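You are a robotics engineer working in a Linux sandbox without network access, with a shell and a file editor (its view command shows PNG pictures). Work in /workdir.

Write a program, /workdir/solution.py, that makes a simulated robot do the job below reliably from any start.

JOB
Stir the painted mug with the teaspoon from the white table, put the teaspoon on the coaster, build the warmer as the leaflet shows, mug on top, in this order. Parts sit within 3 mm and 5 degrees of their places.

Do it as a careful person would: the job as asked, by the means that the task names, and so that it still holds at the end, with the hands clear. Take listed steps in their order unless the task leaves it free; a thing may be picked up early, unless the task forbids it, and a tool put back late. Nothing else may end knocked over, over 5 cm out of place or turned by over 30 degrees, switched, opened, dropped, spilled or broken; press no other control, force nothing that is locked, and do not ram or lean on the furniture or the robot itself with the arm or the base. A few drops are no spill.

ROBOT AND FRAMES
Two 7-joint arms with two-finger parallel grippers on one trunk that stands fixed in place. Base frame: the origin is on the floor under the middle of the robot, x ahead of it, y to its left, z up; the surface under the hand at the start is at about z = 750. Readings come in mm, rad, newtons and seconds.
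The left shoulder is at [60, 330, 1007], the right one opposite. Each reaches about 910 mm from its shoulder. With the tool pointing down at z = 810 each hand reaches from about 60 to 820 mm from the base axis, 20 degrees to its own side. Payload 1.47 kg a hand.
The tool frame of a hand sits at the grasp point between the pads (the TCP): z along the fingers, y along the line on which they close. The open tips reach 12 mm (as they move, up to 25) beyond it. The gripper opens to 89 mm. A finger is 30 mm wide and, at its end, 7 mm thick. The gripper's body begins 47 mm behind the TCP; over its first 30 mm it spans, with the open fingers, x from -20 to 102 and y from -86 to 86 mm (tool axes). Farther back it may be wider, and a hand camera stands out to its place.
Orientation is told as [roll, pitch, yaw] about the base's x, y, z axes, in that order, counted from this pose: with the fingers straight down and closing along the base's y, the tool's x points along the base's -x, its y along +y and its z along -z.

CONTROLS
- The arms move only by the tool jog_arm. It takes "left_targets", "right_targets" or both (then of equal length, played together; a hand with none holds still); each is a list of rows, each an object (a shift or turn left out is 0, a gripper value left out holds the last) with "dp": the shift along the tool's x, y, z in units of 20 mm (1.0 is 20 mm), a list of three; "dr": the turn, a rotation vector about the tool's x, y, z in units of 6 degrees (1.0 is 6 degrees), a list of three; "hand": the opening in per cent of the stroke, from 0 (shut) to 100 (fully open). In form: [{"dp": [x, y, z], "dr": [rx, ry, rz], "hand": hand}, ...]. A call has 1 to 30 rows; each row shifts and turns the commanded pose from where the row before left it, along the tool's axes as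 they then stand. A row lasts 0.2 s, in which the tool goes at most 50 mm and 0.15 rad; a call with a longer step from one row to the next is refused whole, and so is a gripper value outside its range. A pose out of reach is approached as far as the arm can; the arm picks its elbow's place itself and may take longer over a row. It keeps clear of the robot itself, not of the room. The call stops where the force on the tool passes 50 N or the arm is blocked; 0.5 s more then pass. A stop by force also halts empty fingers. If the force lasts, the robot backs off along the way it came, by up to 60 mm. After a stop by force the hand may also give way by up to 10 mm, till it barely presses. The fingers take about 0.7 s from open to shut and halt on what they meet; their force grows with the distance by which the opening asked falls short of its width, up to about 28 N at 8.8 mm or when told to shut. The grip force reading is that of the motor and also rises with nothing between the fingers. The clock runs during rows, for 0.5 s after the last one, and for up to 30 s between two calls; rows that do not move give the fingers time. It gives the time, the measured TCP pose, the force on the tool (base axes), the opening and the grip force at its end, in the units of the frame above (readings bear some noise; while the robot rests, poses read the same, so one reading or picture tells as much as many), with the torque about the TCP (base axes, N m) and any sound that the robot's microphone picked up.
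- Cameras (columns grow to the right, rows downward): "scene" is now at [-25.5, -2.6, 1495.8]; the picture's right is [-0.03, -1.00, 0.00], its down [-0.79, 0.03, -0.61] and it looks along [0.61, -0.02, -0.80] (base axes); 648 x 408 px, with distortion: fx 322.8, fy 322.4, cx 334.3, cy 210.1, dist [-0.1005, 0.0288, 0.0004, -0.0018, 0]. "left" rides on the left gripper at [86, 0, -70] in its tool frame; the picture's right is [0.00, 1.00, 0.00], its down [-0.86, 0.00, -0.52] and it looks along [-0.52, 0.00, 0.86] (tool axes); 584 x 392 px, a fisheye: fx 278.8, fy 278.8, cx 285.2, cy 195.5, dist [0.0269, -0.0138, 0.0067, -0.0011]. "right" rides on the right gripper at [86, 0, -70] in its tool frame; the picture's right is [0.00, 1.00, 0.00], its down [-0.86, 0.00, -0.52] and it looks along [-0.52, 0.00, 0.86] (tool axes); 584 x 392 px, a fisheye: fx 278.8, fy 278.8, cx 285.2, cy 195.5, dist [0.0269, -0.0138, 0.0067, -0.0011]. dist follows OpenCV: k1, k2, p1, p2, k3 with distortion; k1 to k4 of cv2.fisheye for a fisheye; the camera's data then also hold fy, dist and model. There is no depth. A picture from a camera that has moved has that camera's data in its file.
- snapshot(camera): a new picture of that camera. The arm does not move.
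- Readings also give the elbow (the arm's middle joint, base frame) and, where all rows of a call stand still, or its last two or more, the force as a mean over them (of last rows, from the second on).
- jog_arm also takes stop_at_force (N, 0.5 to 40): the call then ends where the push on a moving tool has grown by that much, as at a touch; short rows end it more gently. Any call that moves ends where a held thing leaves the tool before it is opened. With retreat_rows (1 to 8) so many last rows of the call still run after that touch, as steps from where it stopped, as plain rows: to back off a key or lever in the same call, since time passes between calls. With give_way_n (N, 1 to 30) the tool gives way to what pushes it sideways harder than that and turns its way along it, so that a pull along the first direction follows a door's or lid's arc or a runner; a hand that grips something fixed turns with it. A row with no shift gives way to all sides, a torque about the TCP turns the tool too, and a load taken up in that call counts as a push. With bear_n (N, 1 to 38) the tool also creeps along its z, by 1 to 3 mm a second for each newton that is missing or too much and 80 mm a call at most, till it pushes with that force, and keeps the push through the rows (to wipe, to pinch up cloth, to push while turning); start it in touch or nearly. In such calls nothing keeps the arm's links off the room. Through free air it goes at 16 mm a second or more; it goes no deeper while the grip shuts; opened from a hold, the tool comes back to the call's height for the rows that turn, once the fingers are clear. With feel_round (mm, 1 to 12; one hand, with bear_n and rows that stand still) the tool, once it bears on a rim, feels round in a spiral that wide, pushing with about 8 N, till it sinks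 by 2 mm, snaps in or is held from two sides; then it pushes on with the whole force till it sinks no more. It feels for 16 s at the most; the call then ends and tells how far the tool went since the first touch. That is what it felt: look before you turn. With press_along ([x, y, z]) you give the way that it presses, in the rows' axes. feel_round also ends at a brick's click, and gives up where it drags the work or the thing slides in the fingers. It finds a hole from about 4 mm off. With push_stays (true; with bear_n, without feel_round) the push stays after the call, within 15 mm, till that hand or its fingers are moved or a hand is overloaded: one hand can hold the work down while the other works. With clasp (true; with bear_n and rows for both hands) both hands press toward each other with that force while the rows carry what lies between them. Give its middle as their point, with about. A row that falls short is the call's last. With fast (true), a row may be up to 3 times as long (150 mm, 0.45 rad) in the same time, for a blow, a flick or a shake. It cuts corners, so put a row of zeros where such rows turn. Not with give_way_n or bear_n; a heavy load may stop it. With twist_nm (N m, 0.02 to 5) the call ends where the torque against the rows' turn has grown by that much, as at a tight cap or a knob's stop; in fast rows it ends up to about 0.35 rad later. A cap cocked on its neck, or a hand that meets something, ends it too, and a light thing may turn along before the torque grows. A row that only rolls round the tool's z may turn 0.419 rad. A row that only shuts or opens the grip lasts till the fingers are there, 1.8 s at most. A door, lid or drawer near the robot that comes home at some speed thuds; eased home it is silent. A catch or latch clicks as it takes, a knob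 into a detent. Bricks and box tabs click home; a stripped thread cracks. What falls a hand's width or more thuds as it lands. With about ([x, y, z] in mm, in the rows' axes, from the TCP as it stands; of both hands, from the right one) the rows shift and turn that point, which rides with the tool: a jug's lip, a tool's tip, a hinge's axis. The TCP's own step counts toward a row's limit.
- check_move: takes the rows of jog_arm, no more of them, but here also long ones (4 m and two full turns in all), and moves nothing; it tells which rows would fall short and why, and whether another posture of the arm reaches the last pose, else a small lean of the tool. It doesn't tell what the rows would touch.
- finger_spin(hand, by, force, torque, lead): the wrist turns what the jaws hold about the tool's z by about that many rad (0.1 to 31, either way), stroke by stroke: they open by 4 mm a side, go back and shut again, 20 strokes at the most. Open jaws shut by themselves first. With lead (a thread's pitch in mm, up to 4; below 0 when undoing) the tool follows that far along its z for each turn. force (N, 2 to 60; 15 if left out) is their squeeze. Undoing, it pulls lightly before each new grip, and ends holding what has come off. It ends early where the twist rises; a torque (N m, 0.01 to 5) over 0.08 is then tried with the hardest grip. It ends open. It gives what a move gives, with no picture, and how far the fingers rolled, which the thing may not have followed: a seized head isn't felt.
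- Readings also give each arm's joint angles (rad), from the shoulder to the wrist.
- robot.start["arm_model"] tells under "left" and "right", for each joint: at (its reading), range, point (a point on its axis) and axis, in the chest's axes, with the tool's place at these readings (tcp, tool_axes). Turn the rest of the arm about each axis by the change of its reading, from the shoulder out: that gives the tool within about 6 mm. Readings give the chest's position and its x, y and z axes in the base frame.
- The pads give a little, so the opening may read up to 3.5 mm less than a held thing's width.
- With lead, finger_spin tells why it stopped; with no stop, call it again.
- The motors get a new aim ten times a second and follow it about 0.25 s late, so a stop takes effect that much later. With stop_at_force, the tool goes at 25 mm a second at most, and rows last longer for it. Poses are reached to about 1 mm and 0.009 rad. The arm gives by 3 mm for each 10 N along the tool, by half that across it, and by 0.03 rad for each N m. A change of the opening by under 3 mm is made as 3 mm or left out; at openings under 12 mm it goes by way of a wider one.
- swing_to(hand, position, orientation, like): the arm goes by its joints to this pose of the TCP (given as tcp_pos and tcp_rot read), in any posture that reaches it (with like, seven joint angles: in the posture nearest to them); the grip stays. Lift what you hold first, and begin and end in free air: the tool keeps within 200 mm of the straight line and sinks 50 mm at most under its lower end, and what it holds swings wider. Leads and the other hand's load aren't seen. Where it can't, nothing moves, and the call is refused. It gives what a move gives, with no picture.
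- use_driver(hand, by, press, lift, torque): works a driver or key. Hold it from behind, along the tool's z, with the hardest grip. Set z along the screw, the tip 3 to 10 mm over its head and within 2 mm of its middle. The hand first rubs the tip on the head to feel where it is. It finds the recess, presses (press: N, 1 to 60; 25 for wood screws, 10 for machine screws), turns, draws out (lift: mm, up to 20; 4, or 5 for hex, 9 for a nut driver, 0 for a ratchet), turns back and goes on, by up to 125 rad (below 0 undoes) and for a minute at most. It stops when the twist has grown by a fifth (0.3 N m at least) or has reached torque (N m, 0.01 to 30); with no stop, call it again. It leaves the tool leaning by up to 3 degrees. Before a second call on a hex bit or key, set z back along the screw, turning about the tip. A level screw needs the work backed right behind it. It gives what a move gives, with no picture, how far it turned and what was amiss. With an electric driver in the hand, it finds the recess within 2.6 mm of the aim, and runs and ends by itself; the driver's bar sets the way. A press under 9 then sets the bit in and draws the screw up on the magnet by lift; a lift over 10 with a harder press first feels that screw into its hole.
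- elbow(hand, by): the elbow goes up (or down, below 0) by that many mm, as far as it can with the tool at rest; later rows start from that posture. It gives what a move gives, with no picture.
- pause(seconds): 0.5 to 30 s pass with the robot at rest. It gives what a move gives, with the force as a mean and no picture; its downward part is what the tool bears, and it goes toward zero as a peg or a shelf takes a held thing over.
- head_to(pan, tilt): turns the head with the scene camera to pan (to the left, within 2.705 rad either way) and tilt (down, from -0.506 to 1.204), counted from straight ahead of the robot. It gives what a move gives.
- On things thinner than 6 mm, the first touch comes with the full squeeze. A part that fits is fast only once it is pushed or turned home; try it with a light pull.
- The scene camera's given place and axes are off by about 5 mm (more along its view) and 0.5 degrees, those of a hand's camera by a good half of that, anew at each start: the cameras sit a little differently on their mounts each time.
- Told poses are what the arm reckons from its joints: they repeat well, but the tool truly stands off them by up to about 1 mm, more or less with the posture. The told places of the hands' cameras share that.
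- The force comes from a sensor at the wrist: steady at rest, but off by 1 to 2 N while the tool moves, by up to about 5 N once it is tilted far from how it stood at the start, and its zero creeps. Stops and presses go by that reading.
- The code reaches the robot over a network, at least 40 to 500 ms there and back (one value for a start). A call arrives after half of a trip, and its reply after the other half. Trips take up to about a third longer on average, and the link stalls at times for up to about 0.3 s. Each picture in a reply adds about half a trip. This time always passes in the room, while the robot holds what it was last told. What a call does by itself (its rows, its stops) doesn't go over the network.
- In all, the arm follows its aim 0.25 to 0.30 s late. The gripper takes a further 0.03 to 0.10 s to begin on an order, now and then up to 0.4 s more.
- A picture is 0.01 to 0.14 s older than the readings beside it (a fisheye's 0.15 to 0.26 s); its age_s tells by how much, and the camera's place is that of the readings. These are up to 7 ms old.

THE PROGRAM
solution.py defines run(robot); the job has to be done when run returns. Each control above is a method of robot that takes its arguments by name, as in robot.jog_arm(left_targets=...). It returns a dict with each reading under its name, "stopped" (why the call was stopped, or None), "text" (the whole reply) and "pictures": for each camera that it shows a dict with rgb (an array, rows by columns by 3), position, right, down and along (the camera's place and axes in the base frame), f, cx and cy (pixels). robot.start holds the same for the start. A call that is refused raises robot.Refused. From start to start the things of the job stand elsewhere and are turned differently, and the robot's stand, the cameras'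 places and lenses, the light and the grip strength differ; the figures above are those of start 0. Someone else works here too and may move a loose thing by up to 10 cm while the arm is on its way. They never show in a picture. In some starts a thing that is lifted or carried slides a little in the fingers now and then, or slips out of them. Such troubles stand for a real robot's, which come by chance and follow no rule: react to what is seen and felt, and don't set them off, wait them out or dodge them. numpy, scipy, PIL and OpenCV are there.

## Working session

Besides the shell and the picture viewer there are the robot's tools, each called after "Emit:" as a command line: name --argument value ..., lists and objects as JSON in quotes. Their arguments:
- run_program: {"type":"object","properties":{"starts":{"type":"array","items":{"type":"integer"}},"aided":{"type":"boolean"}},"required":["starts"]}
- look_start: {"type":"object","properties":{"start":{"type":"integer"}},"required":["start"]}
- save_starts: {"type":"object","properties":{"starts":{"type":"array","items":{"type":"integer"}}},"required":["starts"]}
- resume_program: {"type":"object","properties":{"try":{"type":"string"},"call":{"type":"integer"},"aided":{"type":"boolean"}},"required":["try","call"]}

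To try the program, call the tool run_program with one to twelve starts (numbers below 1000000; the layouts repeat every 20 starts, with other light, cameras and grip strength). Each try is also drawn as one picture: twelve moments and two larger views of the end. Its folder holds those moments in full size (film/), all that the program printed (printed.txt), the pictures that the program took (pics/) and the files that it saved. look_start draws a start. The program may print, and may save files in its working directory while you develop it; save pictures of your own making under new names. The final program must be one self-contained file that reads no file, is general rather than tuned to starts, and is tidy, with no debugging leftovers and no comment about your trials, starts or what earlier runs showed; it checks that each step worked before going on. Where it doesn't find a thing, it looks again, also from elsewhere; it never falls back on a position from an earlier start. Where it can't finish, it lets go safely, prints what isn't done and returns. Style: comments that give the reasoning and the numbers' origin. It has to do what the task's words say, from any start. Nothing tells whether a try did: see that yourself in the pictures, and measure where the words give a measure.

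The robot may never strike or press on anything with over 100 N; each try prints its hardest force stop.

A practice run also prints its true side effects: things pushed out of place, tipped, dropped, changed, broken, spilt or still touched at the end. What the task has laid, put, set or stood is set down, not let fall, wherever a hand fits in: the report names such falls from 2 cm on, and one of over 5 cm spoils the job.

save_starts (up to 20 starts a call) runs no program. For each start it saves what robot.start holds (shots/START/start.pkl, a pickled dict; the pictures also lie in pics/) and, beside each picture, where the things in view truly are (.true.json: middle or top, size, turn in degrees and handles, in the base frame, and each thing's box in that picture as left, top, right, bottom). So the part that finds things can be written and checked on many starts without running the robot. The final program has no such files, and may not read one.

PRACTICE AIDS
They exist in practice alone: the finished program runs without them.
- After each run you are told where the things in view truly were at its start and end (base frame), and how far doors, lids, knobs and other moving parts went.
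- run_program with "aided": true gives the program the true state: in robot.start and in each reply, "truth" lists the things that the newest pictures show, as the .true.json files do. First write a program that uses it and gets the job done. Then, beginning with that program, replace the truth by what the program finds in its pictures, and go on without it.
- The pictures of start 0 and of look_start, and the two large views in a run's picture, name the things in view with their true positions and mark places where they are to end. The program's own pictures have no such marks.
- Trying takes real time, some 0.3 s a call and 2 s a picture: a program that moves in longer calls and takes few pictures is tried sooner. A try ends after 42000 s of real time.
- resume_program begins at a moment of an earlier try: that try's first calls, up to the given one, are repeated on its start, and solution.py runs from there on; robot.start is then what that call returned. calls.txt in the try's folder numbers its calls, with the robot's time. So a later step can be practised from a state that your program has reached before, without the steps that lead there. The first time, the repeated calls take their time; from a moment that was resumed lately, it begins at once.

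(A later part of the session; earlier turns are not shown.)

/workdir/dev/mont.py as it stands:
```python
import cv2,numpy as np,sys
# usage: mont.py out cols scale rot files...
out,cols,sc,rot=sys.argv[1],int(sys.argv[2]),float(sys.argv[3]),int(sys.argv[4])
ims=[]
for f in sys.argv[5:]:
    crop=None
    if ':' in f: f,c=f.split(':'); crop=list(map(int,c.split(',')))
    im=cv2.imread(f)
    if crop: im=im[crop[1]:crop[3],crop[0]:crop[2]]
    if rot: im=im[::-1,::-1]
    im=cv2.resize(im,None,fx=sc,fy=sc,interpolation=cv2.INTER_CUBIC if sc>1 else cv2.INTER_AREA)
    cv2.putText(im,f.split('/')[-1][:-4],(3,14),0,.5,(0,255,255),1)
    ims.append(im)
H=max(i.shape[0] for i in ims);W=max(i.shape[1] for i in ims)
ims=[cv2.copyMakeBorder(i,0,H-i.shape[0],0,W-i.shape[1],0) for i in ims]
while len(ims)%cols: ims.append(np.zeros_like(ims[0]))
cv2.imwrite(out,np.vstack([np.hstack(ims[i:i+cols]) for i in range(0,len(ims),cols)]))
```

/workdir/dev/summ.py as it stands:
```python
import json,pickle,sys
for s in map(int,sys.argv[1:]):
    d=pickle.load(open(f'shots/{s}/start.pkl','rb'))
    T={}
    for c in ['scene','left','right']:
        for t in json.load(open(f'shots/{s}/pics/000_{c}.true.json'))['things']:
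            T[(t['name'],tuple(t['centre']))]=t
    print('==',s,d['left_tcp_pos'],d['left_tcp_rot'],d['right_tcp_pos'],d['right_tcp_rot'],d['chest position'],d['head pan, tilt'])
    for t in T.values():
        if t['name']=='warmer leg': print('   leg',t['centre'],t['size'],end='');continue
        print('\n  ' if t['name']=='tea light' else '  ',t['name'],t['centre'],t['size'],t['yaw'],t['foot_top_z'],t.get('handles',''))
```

View /workdir/view/a.png

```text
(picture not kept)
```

```bash
cd /workdir
cat > dev/cam.py <<'E'
import numpy as np, cv2, json
class Cam:
    def __init__(s,path):
        d=json.load(open(path+'.json')); s.d=d
        s.rgb=cv2.imread(path+'.png')[...,::-1].copy()
        s.p=np.array(d['position']); M=np.array([d['right'],d['down'],d['along']]).T
        u,_,v=np.linalg.svd(M); s.R=u@v
    def proj(s,P):
        d=s.d;q=(np.asarray(P,float)-s.p)@s.R;k=d['dist']
        if d['model']=='fisheye':
            r=np.hypot(q[...,0],q[...,1])+1e-9;t=np.arctan2(r,q[...,2]);t2=t*t
            m=t*(1+t2*(k[0]+t2*(k[1]+t2*(k[2]+t2*k[3]))))/r;x=q[...,0]*m;y=q[...,1]*m
        else:
            a=q[...,0]/q[...,2];b=q[...,1]/q[...,2];r2=a*a+b*b;m=1+r2*(k[0]+r2*(k[1]+r2*k[4]))
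            x=a*m+2*k[2]*a*b+k[3]*(r2+2*a*a);y=b*m+k[2]*(r2+2*b*b)+2*k[3]*a*b
        return np.stack([d['f']*x+d['cx'],d['fy']*y+d['cy']],-1)
    def plane(s,o,ex,ey,hx,hy,res):
        a,b=np.meshgrid(np.arange(-hx,hx+1e-6,res),np.arange(-hy,hy+1e-6,res))
        P=np.array(o,float)+a[...,None]*np.array(ex)+b[...,None]*np.array(ey)
        uv=s.proj(P).astype(np.float32)
        return cv2.remap(s.rgb,uv[...,0],uv[...,1],cv2.INTER_CUBIC)
def grid(im,hx,hy,res,step=10):
    im=im.copy();ov=im.copy()
    for a in range(-int(hx//step)*step,hx+1,step):
        x=int(round((a+hx)/res));cv2.line(ov,(x,0),(x,im.shape[0]),(0,255,0),1);cv2.putText(im,str(a),(x+1,10),0,.35,(255,0,0));cv2.putText(ov,str(a),(x+1,10),0,.35,(255,0,0))
    for a in range(-int(hy//step)*step,hy+1,step):
        y=int(round((a+hy)/res));cv2.line(ov,(0,y),(im.shape[1],y),(0,255,0),1);cv2.putText(im,str(a),(1,y-1),0,.35,(255,0,0));cv2.putText(ov,str(a),(1,y-1),0,.35,(255,0,0))
    return cv2.addWeighted(im,.75,ov,.25,0)
E
cd dev; python3 -c "
from cam import *
P='../runs/002_start0/pics/'
r=.25
def g(n,o,ex=[0,-1,0],ey=[-1,0,0],gam=1):
    im=Cam(P+n).plane(o,ex,ey,75,75,r); im=(255*(im/255.)**gam).astype(np.uint8); return grid(im,75,75,r)
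c,s=np.cos(np.radians(44)),np.sin(np.radians(44))
ims=[g('017_right',[633,-31,768]),g('035_left',[675,305,769],gam=.6),g('037_left',[549+10,145,853]),g('020_right',[462,1,759],[c,s,0],[s,-c,0]),g('022_right',[462,1,750],[c,s,0],[0,0,-1]),g('029_left',[542,300,790],[0,-1,0],[0,0,-1])]
cv2.imwrite('../view/a.png',np.vstack([np.hstack(ims[:3]),np.hstack(ims[3:])])[...,::-1])
"
```

```text
(no output)
```

View /workdir/view/a.png

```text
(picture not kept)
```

```bash
cd /workdir
cat > dev/base1.py <<'E'
import numpy as np, cv2, json, pickle
from scipy.spatial.transform import Rotation as Rot
np.set_printoptions(precision=2,suppress=True,linewidth=200)
R0=np.diag([-1.,1.,-1.])
SH={'left':np.array([60,330,1007.]),'right':np.array([60,-330,1007.])}
UP=np.array([0,0,1.])
def rz(d): return Rot.from_euler('z',d,degrees=True).as_matrix()
def wrap(a): return (a+180)%360-180
def unit(h): return np.array([np.cos(np.radians(h)),np.sin(np.radians(h)),0])
def bearing(v): return np.degrees(np.arctan2(v[1],v[0]))
def aim(h,t=0):
    c,s=np.cos(np.radians(t)),np.sin(np.radians(t))
    return rz(h)@np.array([[c,0,s],[0,-1,0],[s,0,-c]])
def heading(R): return bearing(R[:,1])+90
class Arm:
    def __init__(s,robot,h):
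        s.r=robot; s.h=h; s.last=robot.start; s.sync()
    def sync(s): s.cp,s.cR=s.pose()
    def pose(s):
        return np.array(s.last[s.h+'_tcp_pos'],float),Rot.from_euler('xyz',s.last[s.h+'_tcp_rot']).as_matrix()@R0
    def g(s,k): return np.array(s.last[s.h+'_'+k])
    def radial(s,p): return bearing(np.array(p)-SH[s.h])
    def line(s,p1,R1,step=40,ang=7.5):
        p0,Ra=s.cp,s.cR
        h0=s.radial(p0)+wrap(heading(Ra)-s.radial(p0)); h1=s.radial(p1)+wrap(heading(R1)-s.radial(p1))
        A=rz(-h0)@Ra; rv=Rot.from_matrix(A.T@rz(-h1)@R1).as_rotvec()
        n=max(1,int(np.ceil(max(np.linalg.norm(p1-p0)/step,np.hypot(np.degrees(np.linalg.norm(rv)),h1-h0)/ang))))
        return [(p0+(p1-p0)*u,rz(h0+(h1-h0)*u)@A@Rot.from_rotvec(rv*u).as_matrix()) for u in np.arange(1,n+1)/n]
    def play(s,poses,hand=None,tag='',**k):
        for i in range(0,len(poses),30):
            rows=[]
            for p,R in poses[i:i+30]:
                row={'dp':list(s.cR.T@(p-s.cp)/20),'dr':list(np.degrees(Rot.from_matrix(s.cR.T@R).as_rotvec())/6)}
                if hand is not None: row['hand']=min(100,hand/.89)
                rows.append(row); s.cp,s.cR=p,R
            s.last=s.r.jog_arm(**{s.h+'_targets':rows},**k)
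            if s.last['stopped']: break
        s.show(tag)
        if s.last['stopped'] or 'bear_n' in k or 'give_way_n' in k or np.linalg.norm(s.pose()[0]-s.cp)>6: s.sync()
        return s.last
    def show(s,tag=''):
        p,R=s.pose()
        extra=[l for l in s.last['text'].split('\n') if not l.startswith(('left','right','chest','head','time_s'))]
        print(f"{s.last['time_s']} {s.h[0]} {tag} at",p,'err',p-s.cp,np.degrees(Rot.from_matrix(R@s.cR.T).as_rotvec()),'F',s.g('contact_force'),'T',s.g('torque'),'w',s.g('width'),s.g('finger_force'),'el',s.g('elbow')[2],extra or '')
    def go(s,p,R=None,step=40,ang=7.5,rest=0,**k):
        L=s.line(np.array(p,float),s.cR if R is None else R,step,ang)
        return s.play(L+L[-1:]*rest,**k)
    def by(s,d,**k): return s.go(s.cp+np.array(d,float),**k)
    def grip(s,w,n=1): return s.play([(s.cp,s.cR)]*n,hand=w,tag='grip')
    def snap(s): return s.r.snapshot(camera=s.h)
    def look(s,target,R,dist):
        cam=np.array(target,float)-R@np.array([-.516,0,.856])*dist
        s.go(cam-R@np.array([86,0,-70.]),R,rest=2,tag='look')
        return s.snap()
def truth(r,name): return [t for t in r['truth'] if t['name']==name]
E
cat dev/base1.py > solution.py; cat >> solution.py <<'E'
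def run(robot):
    a=Arm(robot,'right')
    p=np.array([450,-200,900.])
    a.go(p,aim(20,0),tag='go')
    for i in range(3): a.by([0,0,0],tag='zero')
    for d in ([.3,0,0],[.3,0,0],[.3,0,0],[-.3,0,0],[-.3,0,0],[0,1,0],[0,-1,0],[0,0,-3],[0,0,-3],[0,0,-10],[0,0,-30],[0,0,46]): a.by(d,tag=str(d))
    for k in range(2):
        a.by([50,50,0],tag='away'); a.go(p,tag='back')
        for i in range(4): a.by(p-a.pose()[0],tag='trim')
    for t,w in ((0,0),(0,12),(0,40),(0,60),(0,81),(0,89),(15,12),(30,12),(45,12),(30,45),(-10,12)):
        a.go([450,-200,785],aim(20,t),hand=w,rest=4,tag='over')
        a.snap()
        a.by([0,0,-30],step=1,stop_at_force=3,tag=f'TOUCH t{t} w{w}')
        a.by([0,0,0],rest=2,tag='zero')
        a.by([0,0,15],tag='up')
E
```

```text
(no output)
```

Emit:
run_program --starts '[0]' --aided true

```text
start 0: the program ran to its end; ended at 139 s after 83 calls; force stops 0; side effects: none; picture: runs/003_start0/film.png
truly, at the start (base frame, mm): teaspoon middle [462.0, 1.0, 757.0], turned 44.0 degrees; painted mug middle [549.0, 145.0, 801.0], turned -6.0 degrees; coaster middle [616.0, -244.0, 753.0], turned -38.0 degrees; warmer base middle [633.0, -31.0, 759.0], turned 0.0 degrees; warmer leg middle [542.0, 347.0, 793.0], turned -90.0 degrees; warmer leg middle [582.0, 347.0, 793.0], turned -90.0 degrees; warmer leg middle [542.0, 311.0, 793.0], turned -90.0 degrees; warmer leg middle [582.0, 311.0, 793.0], turned -90.0 degrees; tea light middle [546.0, 252.0, 769.0], turned 8.0 degrees; warmer grate middle [675.0, 305.0, 775.0], turned -90.0 degrees; warmer board middle [630.0, 305.0, 762.0], turned -90.0 degrees
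truly, at the end (base frame, mm): teaspoon middle [462.0, 1.0, 757.0], turned 44.0 degrees; painted mug middle [549.0, 145.0, 801.0], turned -6.0 degrees; coaster middle [616.0, -244.0, 753.0], turned -38.0 degrees; warmer base middle [633.0, -31.0, 759.0], turned 0.0 degrees; warmer leg middle [542.0, 347.0, 793.0], turned -90.0 degrees; warmer leg middle [582.0, 347.0, 793.0], turned -90.0 degrees; warmer leg middle [542.0, 311.0, 793.0], turned -90.0 degrees; warmer leg middle [582.0, 311.0, 793.0], turned -90.0 degrees; tea light middle [546.0, 252.0, 769.0], turned 8.0 degrees; warmer grate middle [675.0, 305.0, 775.0], turned -90.0 degrees; napkin middle [661.0, -427.0, 752.0], its own corners [[589.0, -341.0, 751.0], [586.0, -353.0, 752.0], [594.0, -350.0, 753.0], [596.0, -350.0, 755.0]], 27% lying open; warmer leaflet middle [850.0, -90.0, 883.0], turned -90.0 degrees; warmer board middle [630.0, 305.0, 762.0], turned -90.0 degrees
ommanded pose now lies on the row's line, as far along as the tool got"]
111.3 r zero at [ 449.5 -200.7  779.5] err [-0.1  0.   0. ] [-0.  0.  0.] F [ 0.1 -0.1  0.2] T [ 0.02 -0.01  0.01] w 11.7 0.1 el 1281.0 
112.4 r up at [ 450.2 -200.8  794.6] err [ 0.6 -0.1  0.1] [-0.09 -0.03 -0.06] F [ 0.   0.1 -0.1] T [0.02 0.01 0.  ] w 11.7 0.1 el 1289.9 
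114.8 r over at [ 450.4 -199.5  785.2] err [0.4 0.5 0.2] [-0.14 -0.09  0.04] F [ 0.3 -0.1 -0.2] T [0.03 0.02 0.03] w 11.7 0.0 el 1237.0 
118.1 r TOUCH t45 w12 at [ 450.1 -199.6  778.3] err [ 0.1  0.4 23.3] [-0.14 -0.09  0.04] F [ 0.1 -0.2  0.1] T [0.03 0.   0.01] w 11.7 0.0 el 1230.2 ["stopped in row 9 (right hand): the force on the tool changed by as much as was asked; the commanded pose now lies on the row's line, as far along as the tool got"]
119.7 r zero at [ 450.2 -199.5  778.4] err [0.1 0.1 0.1] [ 0.  0. -0.] F [0. 0. 0.] T [ 0.02  0.   -0.01] w 11.7 0.1 el 1228.9 
120.9 r up at [ 450.4 -199.4  793.9] err [0.3 0.2 0.6] [ 0. -0. -0.] F [ 0.1  0.1 -0.3] T [ 0.02 -0.01 -0.01] w 11.7 0.1 el 1248.1 
123.3 r over at [ 450.1 -200.4  784.8] err [ 0.1 -0.4 -0.2] [ 0.37 -0.01 -0.11] F [ 0.2 -0.1 -0.1] T [0.03 0.02 0.02] w 44.5 0.1 el 1285.2 
126.7 r TOUCH t30 w45 at [ 450.5 -200.3  778.2] err [ 0.5 -0.3 23.2] [ 0.28 -0.05 -0.17] F [ 0.  -0.1  0.1] T [0.02 0.01 0.02] w 44.5 0.1 el 1280.1 ["stopped in row 9 (right hand): the force on the tool changed by as much as was asked; the commanded pose now lies on the row's line, as far along as the tool got"]
128.2 r zero at [ 450.5 -200.3  778.2] err [0. 0. 0.] [0.09 0.03 0.06] F [ 0.1 -0.1  0.1] T [0.02 0.03 0.02] w 44.5 0.0 el 1280.1 
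129.5 r up at [ 450.3 -199.9  792.8] err [-0.2  0.4 -0.4] [-0.02  0.05  0.11] F [-0.1  0.   0. ] T [ 0.01 -0.01  0.  ] w 44.5 0.0 el 1289.0 
132.9 r over at [ 449.6 -199.6  785.2] err [-0.4  0.4  0.2] [0.04 0.23 0.01] F [0.  0.  0.5] T [ 0.01 -0.02  0.  ] w 11.7 0.1 el 1276.9 
136.4 r TOUCH t-10 w12 at [ 449.8 -199.3  777.6] err [-0.2  0.7 22.6] [0.04 0.23 0.01] F [0.1 0.  0.5] T [ 0.03 -0.02 -0.01] w 11.7 0.0 el 1275.0 ["stopped in row 9 (right hand): the force on the tool changed by as much as was asked; the commanded pose now lies on the row's line, as far along as the tool got"]
138.0 r zero at [ 449.9 -199.3  777.6] err [0.1 0.  0. ] [ 0.  0. -0.] F [ 0.  -0.1  0.4] T [ 0.02 -0.02  0.  ] w 11.7 0.1 el 1275.0 
139.1 r up at [ 450.2 -199.3  792.7] err [0.4 0.  0.1] [ 0.  0. -0.] F [-0.1 -0.1  0.2] T [ 0.   -0.01  0.  ] w 11.7 0.1 el 1279.0
```

```bash
cd /workdir; cut -c1-260 $(ls -d runs/* | tail -1)/printed.txt | sed 's/ T \[[^]]*\]//; s/  */ /g' | grep -v " up at" | head -62
```

```text
5.2 r go at [ 450.6 -199.6 899.7] err [ 0.6 0.4 -0.3] [-0.11 -0.04 0.03] F [ 0.3 -0.1 0. ] w 88.9 0.1 el 1303.9 
6.4 r zero at [ 450.4 -199.6 900. ] err [0.4 0.4 0. ] [-0.07 -0.15 0.2 ] F [0.3 0. 0. ] w 88.9 0.0 el 1304.0 
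7.6 r zero at [ 450.4 -199.5 899.9] err [ 0.4 0.5 -0.1] [-0.07 -0.15 0.2 ] F [0.1 0. 0. ] w 88.9 0.1 el 1304.0 
8.7 r zero at [ 450.4 -199.5 900. ] err [0.4 0.5 0. ] [-0.07 -0.15 0.2 ] F [0.2 0.1 0. ] w 88.9 0.0 el 1304.0 
9.9 r [0.3, 0, 0] at [ 450.4 -199.5 900. ] err [0.1 0.5 0. ] [-0.07 -0.15 0.2 ] F [0.2 0. 0. ] w 88.9 0.0 el 1304.0 
11.0 r [0.3, 0, 0] at [ 450.4 -199.5 900. ] err [-0.2 0.5 0. ] [-0.07 -0.15 0.2 ] F [0.2 0. 0.1] w 88.9 0.0 el 1304.0 
12.2 r [0.3, 0, 0] at [ 450.4 -199.5 900. ] err [-0.5 0.5 0. ] [-0.07 -0.15 0.2 ] F [0.1 0. 0. ] w 88.9 0.2 el 1304.0 
13.4 r [-0.3, 0, 0] at [ 450.4 -199.5 900. ] err [-0.2 0.5 0. ] [-0.07 -0.15 0.2 ] F [0.2 0.2 0. ] w 88.9 0.0 el 1304.0 
14.6 r [-0.3, 0, 0] at [ 450.4 -199.6 900. ] err [0.1 0.4 0. ] [-0.07 -0.15 0.2 ] F [0.2 0.1 0. ] w 88.9 0.1 el 1304.0 
15.7 r [0, 1, 0] at [ 450.3 -198.4 900.1] err [0. 0.6 0.1] [-0.12 -0.17 0.2 ] F [0.1 0. 0. ] w 88.9 0.0 el 1304.0 
16.9 r [0, -1, 0] at [ 450.4 -199.7 899.8] err [ 0.1 0.3 -0.2] [-0.07 -0.15 0.2 ] F [ 0.2 0. -0.1] w 88.9 0.0 el 1303.9 
18.1 r [0, 0, -3] at [ 450.4 -199.6 896.8] err [ 0.1 0.4 -0.2] [-0.11 -0.04 0.2 ] F [ 0.2 -0.1 0. ] w 88.9 0.1 el 1303.9 
19.3 r [0, 0, -3] at [ 450.2 -199.5 893.7] err [-0.1 0.5 -0.3] [-0.11 -0.04 0.2 ] F [0.2 0. 0. ] w 88.9 0.1 el 1304.0 
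20.5 r [0, 0, -10] at [ 449.9 -199.4 883.7] err [-0.4 0.6 -0.3] [-0.11 -0.04 0.2 ] F [ 0.1 -0.2 0. ] w 88.9 0.1 el 1303.1 
21.7 r [0, 0, -30] at [ 450.2 -200. 854.1] err [-0.1 0. 0.1] [-0.11 -0.04 0.09] F [ 0.2 -0.2 -0.2] w 88.9 0.0 el 1301.1 
23.0 r [0, 0, 46] at [ 449.7 -199.9 899.7] err [-0.6 0.1 -0.3] [-0.12 -0.17 0.2 ] F [ 0.1 -0.1 -0.2] w 88.9 0.0 el 1304.0 
24.4 r away at [ 500.4 -148.8 899.4] err [ 0.1 1.2 -0.6] [-0.18 -0.01 0.09] F [0.4 0. 0. ] w 88.9 0.0 el 1293.0 
25.8 r back at [ 450.1 -199.8 899.4] err [ 0.1 0.2 -0.6] [-0.03 -0.25 0.2 ] F [ 0.2 0.1 -0.2] w 88.9 0.0 el 1304.2 
27.0 r trim at [ 450.2 -199.6 900.5] err [ 0.3 0.6 -0.1] [-0.12 -0.17 0.2 ] F [ 0.2 0. -0.1] w 88.9 0.1 el 1304.0 
28.1 r trim at [ 449.1 -200.5 899.4] err [-0.6 0.1 -0.7] [-0.07 -0.15 0.2 ] F [ 0.2 0. -0.1] w 88.9 0.0 el 1304.0 
29.3 r trim at [ 450.2 -199.4 900.6] err [-0.4 0.7 -0.1] [-0.07 -0.15 0.2 ] F [ 0. 0. -0.2] w 88.9 0.1 el 1303.9 
30.5 r trim at [ 450.2 -200.6 899.7] err [-0.2 0.1 -0.4] [-0.07 -0.15 0.2 ] F [ 0.1 -0.1 -0.1] w 88.9 0.0 el 1303.9 
31.9 r away at [ 499.8 -150.3 899.6] err [-0.6 0.4 -0.5] [-0.25 0.03 0.2 ] F [ 0.2 0. -0.1] w 88.9 0.0 el 1293.0 
33.3 r back at [ 449.8 -199.9 899.4] err [-0.2 0.1 -0.6] [-0.05 -0.2 0.2 ] F [ 0.1 0.1 -0.2] w 88.9 0.1 el 1303.9 
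34.5 r trim at [ 450.2 -199.7 900.7] err [0. 0.4 0.1] [-0.12 -0.17 0.2 ] F [ 0.3 0.1 -0.1] w 88.9 0.1 el 1303.9 
35.6 r trim at [ 450.1 -199.7 899.3] err [ 0.1 0.7 -0.6] [-0.07 -0.15 0.2 ] F [ 0.2 -0.1 -0.1] w 88.9 0.2 el 1304.0 
36.9 r trim at [ 450. -199.7 900.5] err [ 0.1 1. -0.1] [-0.07 -0.15 0.2 ] F [ 0.3 -0.1 0. ] w 88.9 0.1 el 1304.1 
38.1 r trim at [ 450.1 -200.9 900.6] err [0.2 0.1 0.5] [-0.07 -0.15 0.2 ] F [ 0.1 0.1 -0.1] w 88.9 0.0 el 1304.1 
40.5 r over at [ 449.4 -199.9 784.8] err [-0.6 0.1 -0.2] [-0.12 -0.17 0.2 ] F [0.2 0. 0.1] w 0.0 22.3 el 1289.1 
44.6 r TOUCH t0 w0 at [ 449.8 -199.9 774.5] err [-0.2 0.1 19.5] [-0.12 -0.17 0.2 ] F [0.4 0.1 0.2] w 0.0 22.7 el 1286.1 ["stopped in row 13 (right hand): the force on the tool changed by as much as was asked; the commanded pose now lie
46.2 r zero at [ 449.8 -199.9 774.5] err [0. 0. 0.] [ 0. 0. -0.] F [0.1 0. 0.2] w 0.0 22.5 el 1286.1 
49.4 r over at [ 449.9 -199.9 785.5] err [-0.1 0.1 0.5] [ 0.3 0.35 -0.31] F [ 0.1 0. -0.1] w 12.1 0.1 el 1289.0 
53.3 r TOUCH t0 w12 at [ 450.2 -199.9 775.5] err [ 0.2 0.1 20.5] [ 0.3 0.35 -0.31] F [-0.1 0. 0.5] w 12.1 0.1 el 1286.2 ["stopped in row 12 (right hand): the force on the tool changed by as much as was asked; the commanded pose now li
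54.9 r zero at [ 450.3 -199.9 775.5] err [0.1 0. 0. ] [0. 0. 0.] F [ 0.1 -0.1 0.3] w 12.1 0.0 el 1286.2 
58.1 r over at [ 449.1 -200. 785.1] err [-0.9 0. 0.1] [-0.12 -0.17 0.2 ] F [ 0.1 -0.1 0. ] w 40.2 0.0 el 1289.0 
62.1 r TOUCH t0 w40 at [ 449.9 -199.8 774.4] err [-0.1 0.2 19.4] [-0.12 -0.17 0.2 ] F [0.2 0. 0.3] w 40.2 0.1 el 1285.9 ["stopped in row 13 (right hand): the force on the tool changed by as much as was asked; the commanded pose now lies 
63.7 r zero at [ 449.9 -199.8 774.4] err [0. 0. 0.] [0. 0. 0.] F [0.1 0. 0.2] w 40.2 0.0 el 1285.9 
66.9 r over at [ 449.4 -199.9 785. ] err [-0.6 0.1 0. ] [-0.12 -0.17 0.2 ] F [0.2 0. 0. ] w 60.1 0.0 el 1289.0 
71.6 r TOUCH t0 w60 at [ 449.7 -199.7 771.7] err [-0.3 0.3 16.7] [-0.12 -0.17 0.2 ] F [0.4 0. 0.5] w 60.1 0.1 el 1284.9 ["stopped in row 16 (right hand): the force on the tool changed by as much as was asked; the commanded pose now lies 
73.2 r zero at [ 449.7 -199.7 771.7] err [0. 0. 0.] [0. 0. 0.] F [0.2 0.1 0.5] w 60.1 0.1 el 1284.9 
76.4 r over at [ 450.4 -200.8 785. ] err [ 0.4 -0.8 0. ] [-0.1 0.27 -0.31] F [ 0.1 0.1 -0.1] w 80.7 0.0 el 1288.0 
82.1 r TOUCH t0 w81 at [ 449.7 -200.4 765.5] err [-0.3 -0.4 10.5] [-0.1 0.27 -0.31] F [0.1 0.1 0.6] w 80.7 0.2 el 1282.9 ["stopped in row 21 (right hand): the force on the tool changed by as much as was asked; the commanded pose now lies on the
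83.7 r zero at [ 449.7 -200.4 765.6] err [0. 0. 0.1] [0. 0. 0.] F [0. 0. 0.4] w 80.7 0.1 el 1282.9 
87.0 r over at [ 450.5 -200.1 784.6] err [ 0.5 -0.1 -0.4] [ 0.3 -0.32 0.2 ] F [0. 0.2 0.2] w 88.9 0.0 el 1289.1 
93.4 r TOUCH t0 w89 at [ 449.8 -200. 762.7] err [-0.2 0. 7.7] [ 0.3 -0.32 0.2 ] F [0.2 0.2 0.5] w 88.9 0.0 el 1282.0 ["stopped in row 24 (right hand): the force on the tool changed by as much as was asked; the commanded pose now li
94.9 r zero at [ 449.8 -200. 762.7] err [0. 0. 0.] [-0. -0. 0.] F [ 0. -0.2 0.4] w 88.9 0.1 el 1282.0 
98.3 r over at [ 450.4 -199.6 785. ] err [0.4 0.4 0. ] [-0.28 0.13 0.03] F [ 0.2 0. -0.1] w 11.7 0.1 el 1294.1 
101.4 r TOUCH t15 w12 at [ 450.3 -199.6 778.4] err [ 0.3 0.4 23.4] [-0.28 0.13 0.03] F [0. 0. 0.1] w 11.7 0.0 el 1292.0 ["stopped in row 8 (right hand): the force on the tool changed by as much as was asked; the commanded pose now lies
103.0 r zero at [ 450.3 -199.7 778.4] err [ 0. -0.1 0. ] [ 0. -0. -0.] F [-0.1 0.2 0.2] w 11.7 0.0 el 1292.0 
106.7 r over at [ 449.6 -200.8 785. ] err [-0.4 -0.8 0. ] [ 0.13 0.08 -0.11] F [ 0.1 -0.1 -0.1] w 11.7 0.0 el 1285.0 
109.7 r TOUCH t30 w12 at [ 449.6 -200.7 779.5] err [-0.4 -0.7 24.5] [ 0.13 0.08 -0.11] F [0. 0. 0.4] w 11.7 0.1 el 1281.0 ["stopped in row 7 (right hand): the force on the tool changed by as much as was asked; the commanded pose now lies
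111.3 r zero at [ 449.5 -200.7 779.5] err [-0.1 0. 0. ] [-0. 0. 0.] F [ 0.1 -0.1 0.2] w 11.7 0.1 el 1281.0 
114.8 r over at [ 450.4 -199.5 785.2] err [0.4 0.5 0.2] [-0.14 -0.09 0.04] F [ 0.3 -0.1 -0.2] w 11.7 0.0 el 1237.0 
118.1 r TOUCH t45 w12 at [ 450.1 -199.6 778.3] err [ 0.1 0.4 23.3] [-0.14 -0.09 0.04] F [ 0.1 -0.2 0.1] w 11.7 0.0 el 1230.2 ["stopped in row 9 (right hand): the force on the tool changed by as much as was asked; the commanded pose now l
119.7 r zero at [ 450.2 -199.5 778.4] err [0.1 0.1 0.1] [ 0. 0. -0.] F [0. 0. 0.] w 11.7 0.1 el 1228.9 
123.3 r over at [ 450.1 -200.4 784.8] err [ 0.1 -0.4 -0.2] [ 0.37 -0.01 -0.11] F [ 0.2 -0.1 -0.1] w 44.5 0.1 el 1285.2 
126.7 r TOUCH t30 w45 at [ 450.5 -200.3 778.2] err [ 0.5 -0.3 23.2] [ 0.28 -0.05 -0.17] F [ 0. -0.1 0.1] w 44.5 0.1 el 1280.1 ["stopped in row 9 (right hand): the force on the tool changed by as much as was asked; the commanded pose now l
128.2 r zero at [ 450.5 -200.3 778.2] err [0. 0. 0.] [0.09 0.03 0.06] F [ 0.1 -0.1 0.1] w 44.5 0.0 el 1280.1 
132.9 r over at [ 449.6 -199.6 785.2] err [-0.4 0.4 0.2] [0.04 0.23 0.01] F [0. 0. 0.5] w 11.7 0.1 el 1276.9 
136.4 r TOUCH t-10 w12 at [ 449.8 -199.3 777.6] err [-0.2 0.7 22.6] [0.04 0.23 0.01] F [0.1 0. 0.5] w 11.7 0.0 el 1275.0 ["stopped in row 9 (right hand): the force on the tool changed by as much as was asked; the commanded pose now lie
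138.0 r zero at [ 449.9 -199.3 777.6] err [0.1 0. 0. ] [ 0. 0. -0.] F [ 0. -0.1 0.4] w 11.7 0.1 el 1275.0 
```

```bash
cd /workdir
python3 - <<'E'
s=open('dev/base1.py').read()
s=s.replace("R0=np.diag","LOG=open('log.txt','w')\n_p=print\ndef print(*a): _p(*a,file=LOG,flush=True)\nR0=np.diag",1)
s=s.replace("extra or '')","[e.split('; the commanded')[0][:200] for e in extra] or '')")
s=s.replace("'err',p-s.cp,np.degrees(Rot.from_matrix(R@s.cR.T).as_rotvec()),","'err',(p-s.cp).round(1),np.degrees(Rot.from_matrix(R@s.cR.T).magnitude()).round(1),")
open('dev/base1.py','w').write(s)
E
cat > dev/log.sh <<'E'
#!/bin/bash
d=${1:-$(ls -d /workdir/runs/* | tail -1)}; [ -d "$d" ] || d=$(ls -d /workdir/runs/$1_*)
sed 's/  */ /g; s/\[ /[/g; s/ \]/]/g' $(find $d -name log.txt)
E
chmod +x dev/log.sh
cat dev/base1.py > solution.py; cat >> solution.py <<'E'
def tr(r,*names):
    for n in names:
        for t in truth(r,n): print('   TRUE',{k:v for k,v in t.items() if k not in('box','size')})
def run(robot):
    a=Arm(robot,'right'); l=Arm(robot,'left')
    sp=truth(robot.start,'teaspoon')[0]; m=truth(robot.start,'painted mug')[0]; co=truth(robot.start,'coaster')[0]
    mug=np.array(m['centre'])-18.5*unit(m['yaw']); mug[2]=750
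    c=np.array(sp['centre']); u=unit(sp['yaw']); c[2]=750
    l.go([400,400,1100],aim(-90,30))
    l.look(mug+[0,0,90],aim(-90,75),280)
    R=aim(sp['yaw'],45)
    corner=np.array([-15,0,25.])
    p=c-42*u-R@corner
    a.go(p+[0,0,130],R,hand=30); a.snap()
    a.go(p+[0,0,6]); a.by([0,0,-10],step=1,stop_at_force=3); a.by([0,0,1.]); a.grip(0)
    p,R=a.pose(); tip=R.T@(c+70*u+[0,0,9]-p); mid=R.T@(c-p)
    a.by([0,0,150],step=20); tr(a.snap(),'teaspoon')
    S=aim(-85,-45)
    a.go([420,0,1030],S); tr(a.snap(),'teaspoon')
    a.go(mug+[0,0,125]-S@tip,S); tr(a.snap(),'teaspoon'); l.snap()
    a.go(mug+[0,0,0]-S@tip,step=2.5,stop_at_force=1.5,tag='down'); tr(a.snap(),'teaspoon','painted mug')
    a.by([0,0,10]); l.snap()
    o=a.cp.copy()
    a.go(o+[15,0,0])
    for k in range(6):
        a.play([(o+15*unit(t),S) for t in np.arange(1,21)*36],tag='stir'); tr(l.snap(),'teaspoon','painted mug')
    a.go(o); a.go(mug+[0,0,125]-S@tip,step=15); l.snap()
    a.go([450,-100,1030])
    R=aim(0,45); t=np.array(co['centre'])+[-8,0,3]-R@mid
    a.go(t+[0,0,150],R); a.go(t+[0,0,10]); tr(a.snap(),'teaspoon')
    a.by([0,0,-15],step=1,stop_at_force=1.5); tr(a.snap(),'teaspoon'); a.grip(30); a.by([0,0,80]); tr(a.snap(),'teaspoon')
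    l.look(mug+[0,0,90],aim(-40,31),180)
E
```

```text
(no output)
```

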